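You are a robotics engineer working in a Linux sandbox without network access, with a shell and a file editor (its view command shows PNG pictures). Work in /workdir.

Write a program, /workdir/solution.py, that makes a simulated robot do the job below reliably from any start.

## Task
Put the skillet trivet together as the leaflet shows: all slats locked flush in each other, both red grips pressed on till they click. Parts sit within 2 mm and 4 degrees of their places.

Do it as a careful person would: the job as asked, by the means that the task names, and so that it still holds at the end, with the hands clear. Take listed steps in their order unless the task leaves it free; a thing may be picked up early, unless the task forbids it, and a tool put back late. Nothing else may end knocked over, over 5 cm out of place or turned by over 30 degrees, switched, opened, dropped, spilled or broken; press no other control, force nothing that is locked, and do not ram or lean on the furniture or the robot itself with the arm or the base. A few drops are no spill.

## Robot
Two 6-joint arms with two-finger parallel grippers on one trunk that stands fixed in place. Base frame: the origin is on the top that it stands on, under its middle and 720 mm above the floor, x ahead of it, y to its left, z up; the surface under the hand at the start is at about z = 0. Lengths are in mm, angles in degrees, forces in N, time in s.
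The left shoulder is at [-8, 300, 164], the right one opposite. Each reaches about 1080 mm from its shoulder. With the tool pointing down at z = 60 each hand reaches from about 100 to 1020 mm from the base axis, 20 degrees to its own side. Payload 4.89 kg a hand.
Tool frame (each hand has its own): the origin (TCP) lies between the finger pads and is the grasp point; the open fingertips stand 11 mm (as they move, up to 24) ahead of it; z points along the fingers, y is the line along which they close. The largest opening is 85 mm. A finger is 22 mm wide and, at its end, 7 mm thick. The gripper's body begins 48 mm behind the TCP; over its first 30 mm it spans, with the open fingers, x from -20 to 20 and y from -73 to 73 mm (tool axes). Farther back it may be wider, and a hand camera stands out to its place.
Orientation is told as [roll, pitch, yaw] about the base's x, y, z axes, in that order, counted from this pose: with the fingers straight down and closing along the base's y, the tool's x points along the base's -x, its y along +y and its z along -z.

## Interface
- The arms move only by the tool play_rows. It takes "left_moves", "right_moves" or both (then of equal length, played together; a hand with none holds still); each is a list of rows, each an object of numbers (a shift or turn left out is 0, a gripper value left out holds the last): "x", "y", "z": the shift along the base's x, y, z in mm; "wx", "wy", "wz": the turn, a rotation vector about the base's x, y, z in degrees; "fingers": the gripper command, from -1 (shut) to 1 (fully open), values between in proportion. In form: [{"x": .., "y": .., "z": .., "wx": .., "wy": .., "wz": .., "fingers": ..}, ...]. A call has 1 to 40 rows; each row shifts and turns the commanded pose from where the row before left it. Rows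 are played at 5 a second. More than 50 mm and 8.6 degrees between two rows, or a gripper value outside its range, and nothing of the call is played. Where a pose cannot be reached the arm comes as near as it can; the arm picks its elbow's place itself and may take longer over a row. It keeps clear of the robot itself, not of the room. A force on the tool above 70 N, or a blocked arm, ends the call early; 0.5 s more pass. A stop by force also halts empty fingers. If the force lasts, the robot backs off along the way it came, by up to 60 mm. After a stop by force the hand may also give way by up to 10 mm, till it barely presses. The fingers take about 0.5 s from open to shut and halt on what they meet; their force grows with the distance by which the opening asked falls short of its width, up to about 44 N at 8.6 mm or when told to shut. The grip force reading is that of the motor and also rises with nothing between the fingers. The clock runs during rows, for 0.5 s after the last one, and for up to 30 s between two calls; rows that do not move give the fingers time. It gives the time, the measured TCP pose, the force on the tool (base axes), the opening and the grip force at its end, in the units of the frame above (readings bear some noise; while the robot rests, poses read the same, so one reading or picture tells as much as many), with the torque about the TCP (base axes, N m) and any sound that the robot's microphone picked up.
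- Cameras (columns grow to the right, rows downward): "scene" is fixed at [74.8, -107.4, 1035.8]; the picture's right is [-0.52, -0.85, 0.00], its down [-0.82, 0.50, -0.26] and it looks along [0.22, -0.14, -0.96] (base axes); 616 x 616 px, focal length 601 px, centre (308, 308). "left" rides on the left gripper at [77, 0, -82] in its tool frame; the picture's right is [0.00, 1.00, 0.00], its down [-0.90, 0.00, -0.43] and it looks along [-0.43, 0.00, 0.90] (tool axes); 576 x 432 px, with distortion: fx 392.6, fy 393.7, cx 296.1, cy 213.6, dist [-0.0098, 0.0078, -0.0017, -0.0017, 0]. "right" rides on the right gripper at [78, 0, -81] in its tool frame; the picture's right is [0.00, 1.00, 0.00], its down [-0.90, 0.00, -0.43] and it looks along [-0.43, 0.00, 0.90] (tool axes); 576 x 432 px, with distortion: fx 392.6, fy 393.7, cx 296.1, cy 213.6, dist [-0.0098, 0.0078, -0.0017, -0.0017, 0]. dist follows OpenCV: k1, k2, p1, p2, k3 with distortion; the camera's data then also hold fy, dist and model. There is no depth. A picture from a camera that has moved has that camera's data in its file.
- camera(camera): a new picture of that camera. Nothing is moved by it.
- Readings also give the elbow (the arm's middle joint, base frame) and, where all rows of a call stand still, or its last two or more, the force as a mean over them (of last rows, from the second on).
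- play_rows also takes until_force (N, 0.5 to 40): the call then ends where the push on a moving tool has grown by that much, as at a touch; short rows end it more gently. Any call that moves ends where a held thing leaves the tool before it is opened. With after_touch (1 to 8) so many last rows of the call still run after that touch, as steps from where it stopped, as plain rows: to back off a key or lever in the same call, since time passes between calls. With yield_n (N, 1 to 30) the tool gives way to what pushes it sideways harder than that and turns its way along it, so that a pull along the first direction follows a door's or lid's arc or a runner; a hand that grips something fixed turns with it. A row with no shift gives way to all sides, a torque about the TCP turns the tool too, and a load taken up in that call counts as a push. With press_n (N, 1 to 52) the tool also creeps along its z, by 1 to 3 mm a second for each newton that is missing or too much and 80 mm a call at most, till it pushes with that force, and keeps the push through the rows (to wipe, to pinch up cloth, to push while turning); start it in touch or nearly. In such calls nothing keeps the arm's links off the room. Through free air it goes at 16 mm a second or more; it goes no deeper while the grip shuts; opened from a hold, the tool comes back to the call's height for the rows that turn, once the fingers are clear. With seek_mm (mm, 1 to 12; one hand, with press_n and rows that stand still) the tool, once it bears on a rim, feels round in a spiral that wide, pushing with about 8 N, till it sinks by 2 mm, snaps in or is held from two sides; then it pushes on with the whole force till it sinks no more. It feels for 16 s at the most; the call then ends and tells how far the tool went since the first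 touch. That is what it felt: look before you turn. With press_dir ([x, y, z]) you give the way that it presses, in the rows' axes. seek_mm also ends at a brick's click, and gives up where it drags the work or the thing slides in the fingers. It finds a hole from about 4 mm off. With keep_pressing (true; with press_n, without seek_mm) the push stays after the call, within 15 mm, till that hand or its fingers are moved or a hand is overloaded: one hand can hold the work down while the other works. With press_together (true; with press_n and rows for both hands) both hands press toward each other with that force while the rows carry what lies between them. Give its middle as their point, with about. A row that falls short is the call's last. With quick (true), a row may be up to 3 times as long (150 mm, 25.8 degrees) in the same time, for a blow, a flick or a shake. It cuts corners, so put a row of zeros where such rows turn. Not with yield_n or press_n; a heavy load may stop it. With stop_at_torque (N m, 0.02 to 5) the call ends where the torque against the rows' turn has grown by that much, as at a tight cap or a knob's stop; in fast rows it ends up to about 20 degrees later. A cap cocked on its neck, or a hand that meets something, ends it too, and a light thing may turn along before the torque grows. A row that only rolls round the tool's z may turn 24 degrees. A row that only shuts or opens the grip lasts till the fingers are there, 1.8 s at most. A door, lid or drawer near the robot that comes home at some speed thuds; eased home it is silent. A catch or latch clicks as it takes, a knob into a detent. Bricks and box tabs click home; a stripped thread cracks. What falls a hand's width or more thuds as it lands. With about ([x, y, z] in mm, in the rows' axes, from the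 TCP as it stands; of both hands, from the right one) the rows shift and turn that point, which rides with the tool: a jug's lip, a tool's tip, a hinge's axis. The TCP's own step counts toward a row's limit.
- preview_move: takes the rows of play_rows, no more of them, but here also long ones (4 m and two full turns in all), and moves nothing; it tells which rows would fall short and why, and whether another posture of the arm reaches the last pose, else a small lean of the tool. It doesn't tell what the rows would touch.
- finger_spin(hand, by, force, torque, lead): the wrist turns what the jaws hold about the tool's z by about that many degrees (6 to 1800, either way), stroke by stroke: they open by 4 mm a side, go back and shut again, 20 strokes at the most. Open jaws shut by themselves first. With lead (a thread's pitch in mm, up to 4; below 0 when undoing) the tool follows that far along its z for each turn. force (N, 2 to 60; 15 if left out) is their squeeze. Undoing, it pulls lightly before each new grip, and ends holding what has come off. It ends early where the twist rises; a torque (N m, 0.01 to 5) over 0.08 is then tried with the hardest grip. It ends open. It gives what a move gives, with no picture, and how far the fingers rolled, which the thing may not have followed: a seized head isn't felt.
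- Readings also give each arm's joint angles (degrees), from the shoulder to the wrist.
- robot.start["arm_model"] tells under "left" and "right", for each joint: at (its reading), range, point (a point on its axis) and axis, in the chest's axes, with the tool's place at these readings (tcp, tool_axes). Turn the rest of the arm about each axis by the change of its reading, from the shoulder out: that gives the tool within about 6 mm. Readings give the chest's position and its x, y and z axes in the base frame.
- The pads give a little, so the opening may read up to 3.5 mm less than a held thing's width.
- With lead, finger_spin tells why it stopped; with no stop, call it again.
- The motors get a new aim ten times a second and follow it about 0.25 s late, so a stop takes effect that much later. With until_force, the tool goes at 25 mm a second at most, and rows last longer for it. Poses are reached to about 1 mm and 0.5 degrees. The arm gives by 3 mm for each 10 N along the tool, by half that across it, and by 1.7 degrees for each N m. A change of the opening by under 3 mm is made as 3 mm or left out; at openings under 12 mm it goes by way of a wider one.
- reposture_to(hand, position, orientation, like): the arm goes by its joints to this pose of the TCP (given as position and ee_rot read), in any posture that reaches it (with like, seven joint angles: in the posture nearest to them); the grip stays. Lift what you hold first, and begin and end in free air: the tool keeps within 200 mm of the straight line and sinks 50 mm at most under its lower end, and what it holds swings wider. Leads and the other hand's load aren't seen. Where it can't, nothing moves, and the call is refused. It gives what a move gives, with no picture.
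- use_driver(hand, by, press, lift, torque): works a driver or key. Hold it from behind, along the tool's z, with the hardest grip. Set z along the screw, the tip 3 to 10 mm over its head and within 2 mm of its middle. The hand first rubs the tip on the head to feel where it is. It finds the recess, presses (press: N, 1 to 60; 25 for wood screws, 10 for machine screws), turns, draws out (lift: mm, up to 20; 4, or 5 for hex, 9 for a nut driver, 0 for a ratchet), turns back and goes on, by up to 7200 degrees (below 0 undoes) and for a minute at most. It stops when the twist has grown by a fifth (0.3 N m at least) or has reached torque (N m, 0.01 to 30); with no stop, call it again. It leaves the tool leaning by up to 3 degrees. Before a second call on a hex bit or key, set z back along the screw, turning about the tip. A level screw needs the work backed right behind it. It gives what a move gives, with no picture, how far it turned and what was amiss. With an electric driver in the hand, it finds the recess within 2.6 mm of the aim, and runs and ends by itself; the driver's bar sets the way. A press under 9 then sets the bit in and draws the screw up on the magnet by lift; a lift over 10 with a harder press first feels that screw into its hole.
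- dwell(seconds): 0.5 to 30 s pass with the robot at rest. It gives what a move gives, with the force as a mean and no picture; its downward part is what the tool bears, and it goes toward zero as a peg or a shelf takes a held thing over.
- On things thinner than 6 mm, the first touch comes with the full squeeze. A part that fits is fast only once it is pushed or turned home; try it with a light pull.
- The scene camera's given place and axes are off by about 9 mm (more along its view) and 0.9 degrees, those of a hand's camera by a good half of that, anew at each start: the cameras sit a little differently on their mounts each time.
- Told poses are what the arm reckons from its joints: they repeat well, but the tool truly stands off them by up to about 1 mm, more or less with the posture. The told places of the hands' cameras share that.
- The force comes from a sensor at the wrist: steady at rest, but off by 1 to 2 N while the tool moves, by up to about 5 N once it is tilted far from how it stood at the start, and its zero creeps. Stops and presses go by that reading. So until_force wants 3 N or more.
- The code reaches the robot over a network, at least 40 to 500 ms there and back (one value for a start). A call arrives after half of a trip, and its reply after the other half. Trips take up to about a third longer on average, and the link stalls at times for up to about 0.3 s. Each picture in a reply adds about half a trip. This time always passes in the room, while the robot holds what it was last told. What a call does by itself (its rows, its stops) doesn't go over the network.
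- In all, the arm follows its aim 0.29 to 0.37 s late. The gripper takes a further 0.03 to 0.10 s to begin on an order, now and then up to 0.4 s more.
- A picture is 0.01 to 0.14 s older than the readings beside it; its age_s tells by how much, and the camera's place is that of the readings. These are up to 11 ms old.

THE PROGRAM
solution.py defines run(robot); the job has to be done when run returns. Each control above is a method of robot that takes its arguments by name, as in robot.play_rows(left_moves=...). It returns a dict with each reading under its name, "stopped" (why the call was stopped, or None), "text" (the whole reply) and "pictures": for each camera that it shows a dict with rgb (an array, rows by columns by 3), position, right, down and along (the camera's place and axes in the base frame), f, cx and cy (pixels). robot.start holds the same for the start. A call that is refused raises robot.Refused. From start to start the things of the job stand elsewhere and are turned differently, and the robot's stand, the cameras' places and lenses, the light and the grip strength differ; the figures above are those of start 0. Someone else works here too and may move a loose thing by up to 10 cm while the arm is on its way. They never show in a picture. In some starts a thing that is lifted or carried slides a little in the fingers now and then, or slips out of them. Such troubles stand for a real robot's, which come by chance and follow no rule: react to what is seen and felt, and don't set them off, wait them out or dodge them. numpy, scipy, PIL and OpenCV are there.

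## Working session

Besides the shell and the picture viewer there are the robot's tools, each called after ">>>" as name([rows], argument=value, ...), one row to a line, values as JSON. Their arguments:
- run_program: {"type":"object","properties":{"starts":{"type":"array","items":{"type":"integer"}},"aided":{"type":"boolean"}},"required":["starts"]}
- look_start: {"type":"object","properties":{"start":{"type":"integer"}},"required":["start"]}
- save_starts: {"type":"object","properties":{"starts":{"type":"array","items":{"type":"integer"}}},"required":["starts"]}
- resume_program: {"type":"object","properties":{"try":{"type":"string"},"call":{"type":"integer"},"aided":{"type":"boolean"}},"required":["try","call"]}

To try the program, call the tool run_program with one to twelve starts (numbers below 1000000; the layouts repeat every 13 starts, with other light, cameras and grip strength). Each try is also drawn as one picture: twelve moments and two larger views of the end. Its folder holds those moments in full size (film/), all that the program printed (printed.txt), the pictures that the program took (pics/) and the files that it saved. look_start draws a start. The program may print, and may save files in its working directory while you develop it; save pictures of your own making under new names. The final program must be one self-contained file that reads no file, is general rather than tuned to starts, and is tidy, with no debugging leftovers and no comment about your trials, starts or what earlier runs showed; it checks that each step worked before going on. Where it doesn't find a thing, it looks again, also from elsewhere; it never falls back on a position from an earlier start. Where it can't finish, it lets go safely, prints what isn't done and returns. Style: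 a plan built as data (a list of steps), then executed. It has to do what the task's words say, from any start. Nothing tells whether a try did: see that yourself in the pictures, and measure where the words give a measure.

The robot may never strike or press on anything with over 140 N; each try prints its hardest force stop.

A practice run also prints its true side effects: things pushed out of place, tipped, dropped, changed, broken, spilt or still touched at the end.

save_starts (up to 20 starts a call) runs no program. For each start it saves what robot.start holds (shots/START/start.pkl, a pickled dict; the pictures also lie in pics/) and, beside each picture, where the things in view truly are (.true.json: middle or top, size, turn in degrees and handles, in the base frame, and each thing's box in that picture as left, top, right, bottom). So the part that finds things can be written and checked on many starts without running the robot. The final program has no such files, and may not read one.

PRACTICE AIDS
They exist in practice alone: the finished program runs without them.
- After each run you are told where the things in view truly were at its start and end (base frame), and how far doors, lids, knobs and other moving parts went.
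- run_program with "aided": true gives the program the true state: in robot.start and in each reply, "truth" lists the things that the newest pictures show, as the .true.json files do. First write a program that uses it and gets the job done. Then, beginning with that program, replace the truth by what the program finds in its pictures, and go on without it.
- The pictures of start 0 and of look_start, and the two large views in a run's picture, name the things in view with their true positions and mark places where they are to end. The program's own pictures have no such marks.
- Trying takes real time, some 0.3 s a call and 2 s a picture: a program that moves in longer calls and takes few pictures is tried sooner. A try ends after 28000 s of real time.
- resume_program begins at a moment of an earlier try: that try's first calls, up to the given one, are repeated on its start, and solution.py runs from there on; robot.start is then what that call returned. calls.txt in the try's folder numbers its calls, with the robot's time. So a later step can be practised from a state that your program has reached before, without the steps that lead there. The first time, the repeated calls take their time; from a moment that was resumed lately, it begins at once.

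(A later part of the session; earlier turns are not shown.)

```bash
cd /workdir; cat dev/src/74_arm.py dev/src/76_planner.py dev/src/72_room.py
```

```text
# ---------------------------------------------------------------- one arm

ROWS_PER_CALL = 40
ROW_TURN = 8.0          # degrees
FAST, CARRYING, SLOW = 45.0, 30.0, 3.0      # mm for each row
FINEST_STEP = np.array([1.1, 1.1, 1.1, 0.5, 0.5, 0.5])
STILL = {"x": 0.0}
DOWNWARD = [0.0, 0.0, -1.0]


class Trouble(Exception):
    """Something went otherwise than planned."""


def step_between(before, after):
    """The shift and the rotation vector, in the base's axes, from one pose to another."""
    return np.r_[(after - before)[:3, 3], pose_twist(after @ inverse(before))[3:]]


def as_row(step):
    return dict(zip(("x", "y", "z", "wx", "wy", "wz"), map(float, step)))


def solid_spheres(thing):
    """Rows of (x, y, z, radius) that fill a part."""
    along = np.linspace(9 - thing.half[0], thing.half[0] - 9, 2 + int(thing.half[0] / 9))
    return np.c_[place(thing.pose, np.c_[along, 0 * along, 0 * along]), 0 * along + thing.half[1:].max()]


class Arm:
    """One arm with its gripper and camera; readings is shared with the other arm."""

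    def __init__(self, robot, hand, readings):
        self.robot, self.hand, self.readings = robot, hand, readings
        self.shoulder = np.add(readings["chest position"], readings["arm_model"][hand]["point"][0])
        self.mount = inverse(self.tool) @ camera_pose(readings["pictures"][hand])
        self.load = None        # the part in the fingers, in the tool frame
        self.trail = deque([self.tool], maxlen=12)

    @property
    def tool(self):
        return tool_poses([self.readings[self.hand + "_position"]], [self.readings[self.hand + "_ee_rot"]])[0]

    @property
    def gap(self):
        return round(float(np.clip(self.readings[self.hand + "_finger_gap"], 0, FULLY_OPEN)))

    @property
    def dropped(self):
        return self.load is not None and self.gap < 2 * self.load.half[1] - 4

    def links(self, tools):
        return Linkage(self.shoulder, np.reshape(tools, (-1, 4, 4)))

    def spheres(self, tools=None, names=None):
        """Centres and radii that fill the hand and the named links at these tool poses, or as they stand."""
        tools = self.tool[None] if tools is None else tools
        centres, radii = self.links(tools).spheres(names)
        hand = hand_spheres(self.gap) if self.load is None else np.r_[hand_spheres(self.gap), solid_spheres(self.load)]
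        centres = np.concatenate([centres, place_each(tools, hand[:, :3])], 1)
        return centres.reshape(-1, 3), np.tile(np.r_[radii, hand[:, 3]], len(tools))

    def blend(self, start, goal, step=FAST):
        """Tool poses from start to goal, swung round the arm's base and turned the way that the wrist can turn."""
        ends = np.array([start, goal])
        offsets = ends[:, :3, 3] - self.shoulder
        first, last = np.c_[np.degrees(np.arctan2(offsets[:, 1], offsets[:, 0])), norm(offsets[:, :2]), offsets[:, 2],
                            tool_angles(ends)]
        swing, *_, spin = -np.sign(self.shoulder[1]) * np.diff(self.links(ends).angles, axis=0)[0]
        change = last - first
        change[[0, 5]] = (swing, swing - spin) + wrapped(change[[0, 5]] - (swing, swing - spin))
        length = norm(np.array([np.radians(change[0]) * max(first[1], last[1]), change[1], change[2]]))
        count = int(np.ceil(max(length / step, np.abs(change[3:]).sum() / ROW_TURN, 1)))
        stances = np.linspace(first, first + change, count + 1)
        bearing, radius, height = np.radians(stances[:, 0]), stances[:, 1], stances[:, 2]
        return tool_poses(self.shoulder + np.c_[radius * np.cos(bearing), radius * np.sin(bearing), height],
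                          stances[:, 3:])

    def rows_to(self, goal, step):
        poses = self.blend(self.tool, goal, step)
        return [as_row(step_between(before, after)) for before, after in zip(poses, poses[1:])]

    def play(self, rows, **options):
        """Plays the rows, to their end or to the touch that was asked for."""
        for first in range(0, len(rows), ROWS_PER_CALL):
            reply = self.robot.play_rows(**{self.hand + "_moves": rows[first:first + ROWS_PER_CALL]}, **options)
            self.readings.update({name: value for name, value in reply.items() if name != "pictures"})
            self.readings["snapped"] |= any(line.startswith("heard") and ("snap" in line or "click" in line)
                                            for line in reply["text"].splitlines())
            if self.dropped:
                raise Trouble(f"the {self.load.kind.name} slipped out of the {self.hand} hand")
            if reply["stopped"] and "as was asked" not in reply["stopped"] and "seek_mm" not in options:
                raise Trouble(reply["stopped"])
            if reply["stopped"]:
                break

    def move(self, goal, step=None):
        self.play(self.rows_to(goal, step or (FAST if self.load is None else CARRYING)) + [STILL])

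    def reaches(self, goal):
        """Whether the robot itself would go to goal the way that move does."""
        rows = self.rows_to(goal, FAST)[:ROWS_PER_CALL]
        return "fall short" not in self.robot.preview_move(**{self.hand + "_moves": rows})["text"]

    def settle(self, goal):
        """Brings the tool as near to goal as the motors' finest steps allow."""
        for _ in range(4):
            error = step_between(self.tool, goal)
            steps = np.rint(0.9 * error / FINEST_STEP)
            if not steps.any():
                break
            if np.abs(steps).max() > 8:
                self.move(goal, CARRYING)
            else:
                self.play([as_row(steps * FINEST_STEP), STILL])

    def feel(self, offset, force, step=SLOW):
        """Shifts the tool straight by offset, or till a touch."""
        count = int(np.ceil(max(norm(offset) / step, 1)))
        self.play([as_row(offset / count)] * count, until_force=force)

    def lower(self, height, force, step=SLOW):
        """Goes straight down to that TCP height or till a touch, and tells by how much it fell short."""
        self.feel((height - self.tool[2, 3]) * UP, force, step)
        return self.tool[2, 3] - height

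    def find_way_down(self, height, force, allowed):
        """Goes down like lower, feeling round if it is held up early; tells whether it ends low enough."""
        if self.lower(height, force) > allowed:
            self.play([STILL, STILL], press_n=10, seek_mm=4, press_dir=DOWNWARD)
        return self.tool[2, 3] - height <= allowed

    def rise(self, height):
        """Goes straight up to that TCP height."""
        for _ in range(2):
            if height - self.tool[2, 3] > 2:
                self.move(shift(z=height - self.tool[2, 3]) @ self.tool, CARRYING)

    def grip(self, gap):
        if abs(gap - self.gap) > 1.5:
            self.play([{"fingers": min(2 * gap / FULLY_OPEN - 1, 1.0)}, STILL, STILL])

    def held(self, tool):
        """The part in the fingers, if any, with the tool at that pose."""
        return [] if self.load is None else [self.load.at(tool @ self.load.pose)]

    def picture(self):
        return self.robot.camera(camera=self.hand)["pictures"][self.hand]
# ---------------------------------------------------------------- ways through the free space

TIPS = 10               # so many of the hand's spheres may dip in between the parts
SAFE_HEIGHT = 340.0     # of the TCP, above all that stands on the table
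ARM_MARGIN = 32.0       # between the two arms
FOOT_MARGIN = 26.0      # between a hand with its load and the foot of either arm
BERTH = 18.0            # more room for what stands on the table, where there is no need to go near it


def effort(arm, starts, goals):
    """About how many rows it takes from each start to each goal."""
    starts, goals = np.reshape(starts, (-1, 4, 4)), np.reshape(goals, (-1, 4, 4))
    turns = np.abs(arm.links(starts).angles[:, None] - arm.links(goals).angles)[..., [0, 4, 5]].max(-1)
    return np.hypot(norm(starts[:, None, :3, 3] - goals[:, :3, 3]) / FAST, turns / ROW_TURN)


class Planner:
    """Moves either arm clear of the room, of itself and of the other arm."""

    def __init__(self, arms, room):
        self.arms, self.room = arms, room
        self.random = np.random.default_rng(0)

    def other(self, arm):
        return self.arms[1 - self.arms.index(arm)]

    def margins(self, arm, tools, gap, load=None, dip_under=None, berth=0.0):
        """By how many mm each tool pose keeps each of its margins; the other arm counts with its base alone.

        With dip_under, the fingertips alone may go under that height.
        """
        links = arm.links(tools)
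        own = hand_spheres(gap)
        spheres = own if load is None else np.r_[own, solid_spheres(load)]
        hand, radii = place_each(tools, spheres[:, :3]), spheres[:, 3]
        spare = np.repeat((27, 8, 22), (len(own) - 2, 2, len(spheres) - len(own)))    # gripper, camera, load
        lowest = hand[..., 2] - radii
        wrists, outer = links.spheres(WRIST_LINKS), links.spheres(OUTER_LINKS)
        other = self.other(arm).links(self.other(arm).tool)
        return np.array([
            links.slack,
            lowest.min(1) - CLUTTER - 2 if dip_under is None else lowest[:, TIPS:len(own)].min(1) - dip_under - 2,
            links.clearance(hand, radii + spare, TRUNK_LINKS),
            links.clearance(hand[:, len(own) - 2:], radii[len(own) - 2:], ["forearm"]) - 8,
            *(base.clearance(hand, radii, ["foot"]) - FOOT_MARGIN for base in (links, other)),
            links.clearance(*wrists, TRUNK_LINKS) - 15,
            other.clearance(hand, radii, ["column"]) - 17, other.clearance(*outer, BASE_LINKS) - 35,
            self.room.headroom(hand, radii) - 5 - berth, self.room.headroom(*outer) - 15 - berth,
            self.room.elbow_room(hand, radii) - 10, self.room.elbow_room(*outer) - 10]).T

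    def clearance(self, *arguments, **options):
        """The least of the margins at each tool pose."""
        return self.margins(*arguments, **options).min(1)

    @staticmethod
    def apart(arm, tools, centres, radii):
        """By how many mm the arm at each tool pose keeps its margin to the given spheres of the other arm."""
        hand = hand_spheres(arm.gap)[TIPS - 2:]
        hand = hand if arm.load is None else np.r_[hand, solid_spheres(arm.load)]
        gaps = cdist(place_each(tools, hand[:, :3]).reshape(-1, 3), centres) - radii
        gaps = (gaps.min(1).reshape(len(tools), -1) - hand[:, 3]).min(1)
        return np.minimum(gaps, arm.links(tools).clearance(centres[None], radii, MOVING_LINKS)) - ARM_MARGIN

    def stopovers(self, arm, start, goal, count=70):
        """Poses by way of which the arm might get round what lies between start and goal."""
        ends = np.array([start, goal])
        picks = ends[self.random.integers(2, size=count)]
        low = ends[:, 2, 3].min()
        positions = picks[:, :3, 3] + self.random.normal(size=(count, 3)) * self.random.uniform(20, 220, (count, 1))
        positions[:, 2] = self.random.choice([low + 10, low + 10, low + 80, SAFE_HEIGHT], count)
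        angles = tool_angles(picks)
        angles[:, 2] += self.random.normal(0, 45, count)
        if arm.load is None:
            angles[:, :2] *= self.random.uniform(size=(count, 1))
        raised = [shift(z=height - end[2, 3]) @ end for end in ends
                  for height in (ends[:, 2, 3].max(), low + 90, SAFE_HEIGHT) if height > end[2, 3]]
        return np.r_[np.reshape(raised, (-1, 4, 4)), tool_poses(positions, angles), np.array(arm.trail)]

    def route(self, arm, goal, round_other):
        """Stops from where the arm stands to goal with a free way between each two, or None."""
        rival = self.other(arm).spheres(names=MOVING_LINKS)

        def margins(tools, berth=0.0):
            own = self.margins(arm, tools, arm.gap, arm.load, berth=berth)
            return np.c_[own, self.apart(arm, tools, *rival)] if round_other else own

        if margins(goal[None]).min() < -10:
            return None
        routes = (self.search(arm, goal, partial(margins, berth=berth)) for berth in (BERTH, BERTH / 3))
        return next((stops for stops in routes if stops is not None), None)

    def search(self, arm, goal, margins):
        """A route that keeps the margins; near its ends, none of them needs to be wider than it is there."""
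        @lru_cache(None)
        def free(a, b):
            poses = arm.blend(stops[a], stops[b], 25.0)
            near_end = norm((poses[:, None] - stops[:2]) @ arm.mount[:, 3]) < 120
            return (margins(poses) > (near_end[..., None] * shortfall).min(1) - 2).all()

        stops = np.array([arm.tool, goal])
        shortfall = np.minimum(margins(stops), 0)
        if free(0, 1):
            return stops
        more = self.stopovers(arm, *stops)
        stops = np.r_[stops, more[margins(more).min(1) > 0]]
        climb = np.maximum(stops[:, 2, 3] - stops[:2, 2, 3].min(), 0) / (30 if arm.load is None else 8)
        cost = effort(arm, stops, stops) + climb + 4
        for _ in range(300):
            before = dijkstra(cost, indices=0, return_predecessors=True)[1]
            if before[1] < 0:
                break
            path = [1]
            while path[0]:
                path.insert(0, before[path[0]])
            legs = sorted(zip(path, path[1:]), key=min)
            blocked = next((leg for leg in legs if not free(*leg)), None)
            if blocked is None:
                return stops[path]
            cost[blocked] = cost[blocked[::-1]] = np.inf
        return None

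    @staticmethod
    def follow(arm, stops):
        """Goes along the stops for as long as the robot agrees, and tells whether it got to the last."""
        for stop in stops[1:]:
            if not arm.reaches(stop):
                return False
            arm.move(stop)
            arm.trail.append(stop)
        return True

    def thread(self, arm, goal):
        """Takes the arm to goal round the other one as that stands, and tells whether it could."""
        stops = self.route(arm, goal, round_other=True)
        return stops is not None and self.follow(arm, stops)

    def park(self, arm, other_tools):
        """Parks the arm high up on its own side, clear of the other arm at these poses; tells whether it could."""
        bearing, radius, twist, height = np.array(list(product(
            range(-130, 131, 10), range(300, 701, 80), (-60, 0, 60), SAFE_HEIGHT + np.array([40, 160, 280])))).T
        offset = arm.tool[:2, 3] - arm.shoulder[:2]
        yaw = tool_angles(arm.tool)[2] + bearing - np.degrees(np.arctan2(offset[1], offset[0])) + twist
        rests = tool_poses(np.c_[arm.shoulder[0] + radius * np.cos(np.radians(bearing)),
                                 arm.shoulder[1] + radius * np.sin(np.radians(bearing)), height],
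                           np.c_[0 * yaw, 0 * yaw, yaw])
        free = self.clearance(arm, rests, arm.gap, arm.load, berth=BERTH) > 0
        rests, sectors = rests[free], bearing[free] // 35
        gaps = self.apart(arm, rests, *self.other(arm).spheres(other_tools, MOVING_LINKS))
        crossing = np.maximum(100 - np.sign(arm.shoulder[1]) * rests[:, 1, 3], 0)
        cost = effort(arm, arm.tool, rests)[0] - np.minimum(gaps, 150) / 15 + rests[:, 2, 3] / 40 + crossing / 12
        order = [k for k in cost.argsort() if gaps[k] > 0]
        best_of_each = sorted(np.unique(sectors[order], return_index=True)[1])
        return any(self.thread(arm, rests[order[k]]) for k in best_of_each[:5])

    def part_arms(self):
        """Parks both arms clear of each other."""
        waiting = [arm for arm in self.arms if not self.park(arm, self.other(arm).tool[None])]
        for arm in waiting:
            self.park(arm, self.other(arm).tool[None])

    def make_room(self, arm, tools):
        """Has the other arm keep clear of this one at these poses, and tells whether it does."""
        other = self.other(arm)
        return self.apart(arm, tools, *other.spheres(names=MOVING_LINKS)).min() >= 0 or self.park(other, tools)

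    def travel(self, arm, goal, then=()):
        """Takes the arm to goal if there is a way, with room for the poses that come then."""
        stops = self.route(arm, goal, round_other=False)
        if stops is None:
            return False
        target = np.array([goal, *then])
        if self.make_room(arm, np.concatenate([arm.blend(a, b)[1:] for a, b in zip(stops, stops[1:])] + [target])):
            return self.follow(arm, stops)
        return self.make_room(arm, target) and self.thread(arm, goal)
# ---------------------------------------------------------------- the free space

CELL = 10.0
ROOM_LOW = np.array([-400.0, -1100.0, 0.0])
ROOM_CELLS = (140, 220, 44)
TALLEST = 270.0         # taken for what may stand where no picture shows the table
CLUTTER = 30.0          # no part is higher, loose or seated
WOODEN = 0.7            # the warmth of a part, and more than that of paper or steel
BASE_SWEEP = 300.0      # nothing tall stands this near to an arm's base
MAST = ((np.array([0.0, 0.0, 0.0]), np.array([0.0, 0.0, 40.0]), 62.0),
        (np.array([0.0, 0.0, 60.0]), np.array([-153.0, 0.0, 740.0]), 35.0),
        (np.array([-153.0, 0.0, 740.0]), np.array([-178.0, 0.0, 920.0]), 60.0))
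BEHIND_MAST = np.array([[-300.0, -150.0], [-300.0, 150.0]])


class Room:
    """The space that is known to be free: between the walls, and above what stands on the table."""

    def __init__(self, arms):
        self.voxels = ROOM_LOW + CELL * np.moveaxis(np.indices(ROOM_CELLS), 0, -1)
        self.ground = self.voxels[:, :, 0]
        self.height = np.full(ROOM_CELLS[:2], TALLEST)
        self.outline = BEHIND_MAST
        around = np.radians(np.arange(0, 360, 30))
        for arm in arms:
            self.height[norm(self.ground[..., :2] - arm.shoulder[:2]) < BASE_SWEEP] = CLUTTER
            centres, radii = arm.spheres()
            self.widen(centres[:, None, :2] + (radii[:, None, None] + 12) * np.c_[np.cos(around), np.sin(around)])
        self.measure()

    def widen(self, points):
        """Takes these points to lie within the walls, and with them all that lies between."""
        hull = ConvexHull(np.r_[self.outline, points.reshape(-1, 2)])
        self.outline, self.walls = hull.points[hull.vertices], hull.equations

    def inside(self, points):
        """How far the points lie within the known walls."""
        return -(points[..., :2] @ self.walls[:, :2].T + self.walls[:, 2]).max(-1)

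    @staticmethod
    def in_sight(view, mask, points):
        sight = unit(points - view.eye)
        return (sight[..., 2] < -0.6) & (sample(mask, view.project(points)) > 0.99)

    def see_table(self, view):
        table = cv2.erode(view.table, np.ones((21, 21), np.uint8))
        self.widen(self.ground[self.in_sight(view, table, self.ground)][:, :2])

    def carve(self, view, things):
        """Frees the space through which the view shows the table or one of the things.

        Anything foreign may hide a part of a known thing, or be shiny and mirror the table.
        """
        known = np.zeros_like(view.table)
        for thing in things:
            for body in plate_outline(10) if thing.kind == PLATE else [box_corners(-thing.half - 10, thing.half + 10)]:
                view.paint(known, place(thing.pose, body), 1)
            self.height[thing.distance(self.ground + thing.half[2] * UP) < 8] = 0
        foreign = cv2.morphologyEx(view.clear * (1 - np.maximum(view.table, known)), cv2.MORPH_OPEN, np.ones((15, 15)))
        apart = cv2.distanceTransform((1 - foreign).astype(np.uint8), cv2.DIST_L2, 3)
        plain = ndimage.gaussian_gradient_magnitude(view.light, 1.0) < 0.022
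        trusted = (view.table > 0) | (apart > 30) | (ndimage.maximum_filter(view.warmth, 7) > WOODEN)
        free = np.maximum(view.table * (plain | (apart > 90)), known * trusted)
        free = cv2.morphologyEx(free, cv2.MORPH_CLOSE, np.ones((3, 3)))
        free = cv2.morphologyEx(free * view.clear, cv2.MORPH_OPEN, np.ones((19, 19)))
        levels = self.voxels[..., 2]
        doubtful = (levels < self.height[..., None]) & (norm(self.ground - view.eye) < 800)[..., None]
        doubtful[doubtful] = self.in_sight(view, free, self.voxels[doubtful])
        self.height = np.minimum(self.height, np.where(doubtful, levels, TALLEST).min(-1))
        self.distances = None

    def measure(self):
        height = np.where(self.height > CLUTTER, self.height, -1)
        self.distances = CELL * (ndimage.distance_transform_edt(self.voxels[..., 2] > height[..., None]) - 0.5)

    def headroom(self, centres, radii):
        """The least gap between spheres (n, m, 3) and what stands on the table."""
        if self.distances is None:
            self.measure()
        cells = np.moveaxis((centres - ROOM_LOW) / CELL, -1, 0)
        return (ndimage.map_coordinates(self.distances, cells, order=1, mode="nearest") - radii).min(1)

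    def elbow_room(self, centres, radii):
        """The least gap between spheres (n, m, 3) and the walls or the robot's mast."""
        gaps = [segment_distance(centres, start[None], stop[None]) - radius for start, stop, radius in MAST]
        return (np.min(gaps + [self.inside(centres)], axis=0) - radii).min(1)

    def bare(self, points):
        """At which of these points the table, or one of the known things, has been seen."""
        cells = np.moveaxis((points[..., :2] - ROOM_LOW[:2]) / CELL, -1, 0)
        return ndimage.map_coordinates(self.height, cells, order=0, mode="nearest") == 0
```

```bash
cd /workdir; cat dev/src/85_handling.py
```

```text
# ---------------------------------------------------------------- choosing an arm and a hold

CARRY_HEIGHT = CLUTTER + 16.0       # of a carried part's underside
FITTING_DEPTH = {"pale": 13.0, "dark": 13.0, "red": 12.0}    # how far down a part the fingers may go to seat it
FLIPS = np.array([np.eye(4), turn("z", 180)])
QUARTER = turn("x", 90)             # from a part's frame to its frame once it is rolled back by a quarter turn
PASSING_PLAY = 30                   # by so much the fingers that take a part over are opened wider than it is
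PASSING_WAY = 80.0                  # from so far back they come
FARTHEST_DRAWN = 42.0               # the plate may be drawn so far from its place


def hold_on(part, offset, lean, depth, gap):
    """The tool's pose in the part's frame, with the lowest corner of the fingertips that far under its top."""
    pose, tip = turn("y", lean) @ FINGERS_DOWN, finger_reach(gap)
    lowest = place(pose, np.array([[-11, 0, tip], [11, 0, tip]]))[:, 2].min()
    return shift(offset - place(pose, (tip - 4) * UP)[0], 0, part.half[2] - depth - lowest) @ pose


def touch_on(part, offset, lean):
    """The tool's pose in the part's frame, with the shut fingertips resting on its top at offset."""
    pose = turn("y", lean) @ FINGERS_DOWN
    return shift(*((offset, 0, part.half[2]) - place(pose, np.array([-11 * np.sign(lean), 0, finger_reach(0)])))) @ pose


def lowest_tip(tool, gap):
    return place(tool, finger_boxes(gap)[0])[:, 2].min()


def lifted(tools, part):
    """The tool poses that carry the part, given those that hold it where it is."""
    return shift(z=CARRY_HEIGHT - part.corners()[:, 2].min()) @ tools


def tipped(part, degrees):
    """The pose, in its own frame, of the part tipped over one of its lower edges."""
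    angle = np.radians(abs(degrees))
    return shift(z=part.half[2] * (np.cos(angle) - 1) + part.half[1] * np.sin(angle)) @ turn("x", degrees)


@dataclass
class Handling:
    """One way to take a part and to put it somewhere."""
    cost: float
    arm: Arm
    part: Thing
    grasp: np.ndarray       # the tool's pose in the part's frame
    tip: np.ndarray         # how the shutting fingers tip the part, where they have to come aslant
    opening: int
    target: Thing = None
    put: np.ndarray = None  # the tool's pose with the part at target

    def take(self, pose):
        """The tool pose that takes the part, if that lies at pose."""
        return pose @ self.tip @ self.grasp


class Chooser:
    """Weighs the ways in which the arms could move a part."""

    def __init__(self, arms, planner, scene):
        self.arms, self.planner, self.scene = arms, planner, scene
        self.random = np.random.default_rng(2)
        self.used = []      # tool poses that were tried before; where the job is still to do, another may do better
        self.daring = 0.0   # by so much a hand may come nearer than usual to what stands on the table

    @staticmethod
    def holds(arm, part, fitting):
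        """Holds, with the angles by which they tip the part, and their costs.

        For fitting, the camera has to show the part's end.
        """
        half = part.half[0]
        if fitting:
            offsets = [x for x in np.arange(-2, 3) * (20 if part.kind == GRIP else PITCH) if abs(x) < half - 5]
            choices = product(offsets, (0, 10, -10, 20, -20), [0])
        else:
            choices = product(np.linspace(14 - half, half - 14, 7), (0, 15, -15, 30, -30, 42, -42, 52, -52),
                              (0, 12, -12, 22, -22))
        offsets, leans, tips = np.array(list(choices)).T
        depths = np.where(tips, 12, FITTING_DEPTH[part.kind.colour] if fitting else 2 * part.half[2] - 4.5)
        holds = np.array([hold_on(part, *choice, 2 * part.half[1]) for choice in zip(offsets, leans, depths)])
        end = np.array([-half, 0, part.half[2]])
        cameras = holds @ arm.mount
        sight = place_each(inverse(cameras), end[None])[:, 0]
        costs = (0.3 * np.abs(leans) + 0.6 * np.abs(tips) + 0.04 * np.abs(offsets)
                 + 0.08 * np.abs(cameras[:, 0, 3] - end[0]) + 15 * (offsets + half < 45))
        keep = (np.abs(sight[:, 1]) < 0.49 * sight[:, 2]) & (offsets + half > 30) | (not fitting)
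        return holds[keep], tips[keep], costs[keep]

    def tightness(self, arm, tools, part, gap):
        """What it costs to be near the limits, or near the other arm's shoulder, at these poses and over them."""
        top = min(part.corners()[:, 2].max(), CLUTTER)
        margin = np.min([self.planner.clearance(arm, poses, gap, dip_under=top, berth=-self.daring)
                         for poses in (tools, lifted(tools, part))], axis=0)
        body = place_each(tools, hand_spheres(gap)[-4:, :3]) - self.planner.other(arm).shoulder
        crowding = np.maximum(290 - norm(body[..., :2]).min(1), 0)
        return np.where(margin > 0, 0.4 * np.maximum(18 - margin, 0) + 0.1 * crowding, np.inf)

    def staleness(self, tools):
        """What it costs that these poses were tried before."""
        return sum(20 * ((norm((tools - used)[:, :3, 3]) < 12) & (norm((tools - used)[:, :3, 0]) < 0.12))
                   for used in self.used)

    def finger_room(self, tools, part, gap):
        """The gap between the shutting fingers and the things beside the part to be taken."""
        corners = np.concatenate(finger_boxes(gap)[:4] + finger_boxes(2 * part.half[1])[:2])
        points = place_each(tools, np.r_[corners, corners * (0, 1, 1)])
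        others = [solid for thing in self.scene.things if thing is not part for solid in thing.solids()]
        return np.min([np.full(len(tools), 10.0)] + [other.distance(points).min(1) for other in others
                                                    if other.distance(part.top()).min() < 70], axis=0)

    def takes(self, part, fitting, least_room=0.5):
        """All ways to take the part that leave the fingers that much room, the best first."""
        ways = []
        width = round(2 * part.half[1])
        for arm in self.arms:
            holds, tips, costs = self.holds(arm, part, fitting)
            grasps = (FLIPS[:, None] @ holds).reshape(-1, 4, 4)
            tips = np.tile([tipped(part, degrees) for degrees in tips], (2, 1, 1))
            tools = part.pose @ tips @ grasps
            wide, narrow = (self.finger_room(tools, part, width + play) for play in (14, 9))
            tight = (wide < 3) & (tips[:, 2, 2] > 0.99)
            room = np.where(tight, narrow, wide)
            costs = (np.tile(costs, 2) + self.tightness(arm, tools, part, width + 14) + self.staleness(tools)
                     + 0.1 * effort(arm, arm.tool, tools)[0] + 4 * tight + 3 * np.maximum(4 - room, 0)
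                     + np.where(room > least_room, 10 * np.maximum(0.5 - room, 0), np.inf))
            ways += [Handling(costs[k], arm, part, grasps[k], tips[k], width + (9 if tight[k] else 14))
                     for k in np.flatnonzero(np.isfinite(costs))]
        return sorted(ways, key=lambda way: way.cost)

    def onward(self, takes, target):
        """Those of the takes with which the part can be put at target, the best first."""
        ways = []
        for arm in self.arms:
            own = [way for way in takes if way.arm is arm]
            if not own:
                continue
            starts = np.array([way.take(way.part.pose) for way in own])
            puts = target.pose @ FLIPS[:, None] @ np.array([way.grasp for way in own])
            costs = np.array([self.tightness(arm, tools, target, own[0].opening) + self.staleness(tools)
                              + 0.15 * np.diag(effort(arm, starts, tools)) for tools in puts])
            ways += [replace(own[k], cost=own[k].cost + costs[flip, k], target=target, put=puts[flip, k])
                     for k, flip in enumerate(costs.argmin(0)) if np.isfinite(costs[flip, k])]
        return sorted(ways, key=lambda way: way.cost)

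    def fittings(self, part, target):
        return self.onward(self.takes(part, fitting=True), target)

    @staticmethod
    def varied(ways, count):
        """The best few ways for each arm and part, each with another hold."""
        groups = {}
        for way in ways:
            group = groups.setdefault((way.arm, way.part), [])
            hold = way.tip @ way.grasp
            if len(group) < count and not any(np.allclose(hold, other.tip @ other.grasp) for other in group):
                group.append(way)
        return sorted(sum(groups.values(), []), key=lambda way: way.cost)

    def puts(self, arm, target):
        """The tool poses that would put the held part at target, the best first."""
        tools = target.pose @ FLIPS @ inverse(arm.load.pose)
        costs = self.tightness(arm, tools, target, arm.gap + 14) + 0.15 * effort(arm, arm.tool, tools)[0]
        return [tools[k] for k in costs.argsort() if np.isfinite(costs[k])]

    def presses(self, part):
        """Arms, each with a tool pose that sets its shut fingertips on the seated part, the best first."""
        offsets, leans = np.array(list(product(np.arange(-2, 3) * (7 if part.kind == GRIP else PITCH),
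                                               (0, 12, -12, 24, -24)))).T
        touches = np.array([touch_on(part, *choice) for choice in zip(offsets, leans)])
        tools = (part.pose @ FLIPS[:, None] @ touches).reshape(-1, 4, 4)
        choices = []
        for arm in self.arms:
            costs = (np.tile(0.4 * np.abs(leans) + 30 * np.abs(offsets) / part.half[0], 2)
                     + self.tightness(arm, tools, part, 0) + effort(arm, arm.tool, tools)[0])
            choices += [(costs[k], arm, tools[k]) for k in costs.argsort()[:4] if np.isfinite(costs[k])]
        return [choice[1:] for choice in sorted(choices, key=lambda choice: choice[0])]

    def access(self, target):
        """With how many holds a part could be fitted at target."""
        body, count = solid_spheres(target), 0
        for arm in self.arms:
            if arm.links(arm.tool).clearance(body[None, :, :3], body[:, 3], ["foot"])[0] < FOOT_MARGIN:
                return 0
            tools = (target.pose @ FLIPS[:, None] @ self.holds(arm, target, fitting=True)[0]).reshape(-1, 4, 4)
            count += np.isfinite(self.tightness(arm, tools, target, 2 * target.half[1] + 14)).sum()
        return count

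    def plate_shift(self, drawn):
        """The shift of the plate, which was drawn that far already, that best opens its slots up; it may be none."""
        plate, angles = self.scene.plate, np.radians(np.arange(0, 360, 30))
        offsets = np.concatenate([way * np.c_[np.cos(angles), np.sin(angles), 0 * angles] for way in (20, 30, 40)])
        rim = place(plate.pose, rim_edges().points + 10 * rim_edges().outward)

        def has_room(offset):
            front = (rim + offset)[plate.distance(rim + offset) > 14]
            return self.scene.room.bare(front).all() and all(
                other.distance(np.r_[front, front - offset / 2]).min() > 3 for other in self.scene.parts)

        def worth(offset):
            targets = [plate.at(shift(*offset) @ plate.pose).seated(slot) for slot in SLOTS if slot not in plate.filled]
            return sum(np.sqrt(min(self.access(target), 10)) for target in targets) - norm(offset) / 100

        return max([np.zeros(3), *filter(has_room, offsets[norm(offsets + drawn) < FARTHEST_DRAWN])], key=worth)

    def tugs(self, offset):
        """Ways to draw the plate along offset by a pair of its pegs or by the grip on them."""
        plate, ways = self.scene.plate, []
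        for arm, slot in product(self.arms, [slot for slot in SLOTS if slot.kind == GRIP]):
            handle = plate.seated(slot if slot in plate.filled else replace(slot, kind=PEG_PAIR, yaw=0))
            width, leans = round(2 * handle.half[1]), np.array([0, 15, -15])
            grasps = (FLIPS[:, None] @ [hold_on(handle, 0, lean, 8, width) for lean in leans]).reshape(-1, 4, 4)
            tools = handle.pose @ grasps
            costs = (np.tile(np.abs(leans), 2) + 0.1 * effort(arm, arm.tool, tools)[0] + self.staleness(tools)
                     + sum(self.tightness(arm, poses, handle, width + 14) for poses in (tools, shift(*offset) @ tools)))
            ways += [Handling(costs[k], arm, handle, grasps[k], np.eye(4), width + 14)
                     for k in np.flatnonzero(np.isfinite(costs))]
        return ways

    @staticmethod
    def patch(spot):
        """Points on the table that have to be free for a part to be set down there and taken again."""
        along = np.linspace(-12 - spot.half[0], spot.half[0] + 12, 25)
        return place(spot.pose, np.array(list(product(along, np.linspace(-30, 30, 7), [-spot.half[2]]))))

    def is_free(self, spot, part=None):
        """Whether nothing but that part is known to lie near the spot."""
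        points = self.patch(spot)
        return (self.scene.room.bare(points).all()
                and self.scene.plate.distance(points).min() > (6 if self.scene.plate_known else 90)
                and all(other.distance(points).min() > 6 for other in self.scene.parts if other is not part))

    def free_spots(self, part, near):
        """The part at places on the bare table that leave room for the fingers, the nearest first."""
        middles = self.scene.plate.middle[:2] + self.random.uniform(-WORK_RADIUS, WORK_RADIUS, (4000, 2))
        roomy = (middles[:, 0] > 130) & (cdist(middles, [arm.shoulder[:2] for arm in self.arms]).min(1) > 200)
        middles = middles[roomy]
        crowding = np.maximum(140 - self.scene.room.headroom(np.insert(middles, 2, 130, axis=1)[:, None], 0), 0)
        spots = (part.at(level_pose(x, y, part.half[2], self.random.uniform(-180, 180)))
                 for x, y in middles[(norm(middles - near[:2]) + 2 * crowding).argsort()])
        return (spot for spot in spots if self.is_free(spot, part))

    def staging(self, part, target):
        """Ways to move the part to a spot from which it can be fitted at target, the best first."""
        takes = self.takes(part, fitting=False)
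        takes = [way for arm in self.arms for way in [way for way in takes if way.arm is arm][:12]]
        ways, spots = [], 0
        for spot in islice(self.free_spots(part, (part.middle + 2 * target.middle) / 3), 150 * bool(takes)):
            there = self.onward(takes, spot)
            then = there and self.fittings(spot, target)
            if then:
                ways += [replace(way, cost=way.cost + 2 * then[0].cost - 0.5 * min(len(then), 10)) for way in there]
                spots += 1
            if spots == 10:
                break
        return sorted(ways, key=lambda way: way.cost)

    @staticmethod
    def counter_holds(part, grasp):
        """Holds on the part turned by a quarter that keep clear of a hand at grasp, and their costs, the best first."""
        turned = Thing(part.kind, np.eye(4), part.roll - 90)
        offsets, leans = np.array(list(product(np.linspace(12 - part.half[0], part.half[0] - 12, 9), (0, 25, -25)))).T
        holds = np.array([hold_on(turned, *choice, min(2 * turned.half[2] - 3, 16), 2 * turned.half[1])
                          for choice in zip(offsets, leans)])
        holds = (FLIPS[:, None] @ holds).reshape(-1, 4, 4)
        giving, taking = hand_spheres(2 * part.half[1] + 14), hand_spheres(2 * turned.half[1] + PASSING_PLAY)
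        between = place_each(QUARTER @ holds, taking[:, :3])[:, :, None] - place(grasp, giving[:, :3])
        gaps = (norm(between) - taking[:, 3:] - giving[:, 3]).min((1, 2))
        costs = np.tile(0.3 * np.abs(leans) + 0.05 * np.abs(offsets - grasp[0, 3]), 2) + 0.6 * np.maximum(35 - gaps, 0)
        order = [k for k in costs.argsort() if gaps[k] > 4]
        return holds[order], costs[order]

    def passes(self, part):
        """Ways to take the part so that the other hand can take it over, the best first."""
        ways = [(way, self.counter_holds(part, way.grasp)[1]) for way in self.takes(part, fitting=False)[:400]]
        return sorted((replace(way, cost=way.cost + costs[0]) for way, costs in ways if len(costs)),
                      key=lambda way: way.cost)

    def meetings(self, giver, taker):
        """Tool poses of the giver and the taker at which the held part can pass aslant between them, the best first."""
        grasp = inverse(giver.load.pose)
        holds, hold_costs = self.counter_holds(giver.load, grasp)
        places = np.array([level_pose(*stance) for stance in product(
            range(200, 651, 75), range(-375, 376, 75), (80, 150), range(0, 360, 20))])

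        def tightness(arm, tools):
            margin, wide = (self.planner.clearance(arm, tools, arm.gap, arm.load, berth=berth)
                            for berth in (BERTH, 3 * BERTH))
            return np.where(margin > 0, 0.5 * np.maximum(12 - wide, 0), np.inf)

        givings = places @ turn("x", -45) @ grasp
        towards_giver = (places @ turn("x", -45))[:, :3, 2] @ unit(giver.shoulder - taker.shoulder)
        costs = (tightness(giver, givings) + 0.2 * effort(giver, giver.tool, givings)[0] + 0.3 * places[:, 2, 3]
                 + 15 * (self.scene.plate.distance(places[:, :3, 3] * (1, 1, 0)) < 80)
                 + 30 * np.maximum(0.3 - towards_giver, 0))
        places, givings, costs = (values[np.isfinite(costs)] for values in (places, givings, costs))
        choices = []
        for hold, hold_cost in zip(holds[:4] if len(places) else [], hold_costs):
            takings = places @ turn("x", 45) @ hold
            ready = takings @ shift(z=-PASSING_WAY)
            total = hold_cost + costs + np.maximum(tightness(taker, takings), tightness(taker, ready))
            choices += [(total[k], givings[k], takings[k]) for k in np.flatnonzero(np.isfinite(total))]
        for _, giving, taking in sorted(choices, key=lambda choice: choice[0]):
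            rival = giver.spheres(giving[None], MOVING_LINKS)
            drawn_back = giver.links(giving @ shift(z=-PASSING_WAY))
            if (self.planner.apart(taker, (taking @ shift(z=-PASSING_WAY))[None], *rival)[0] > -6
                    and taker.links(taking).clearance(rival[0][None], rival[1])[0] > ARM_MARGIN
                    and taker.links(taking).clearance(*drawn_back.spheres(MOVING_LINKS))[0] > 2 * ARM_MARGIN):
                yield giving, taking
```

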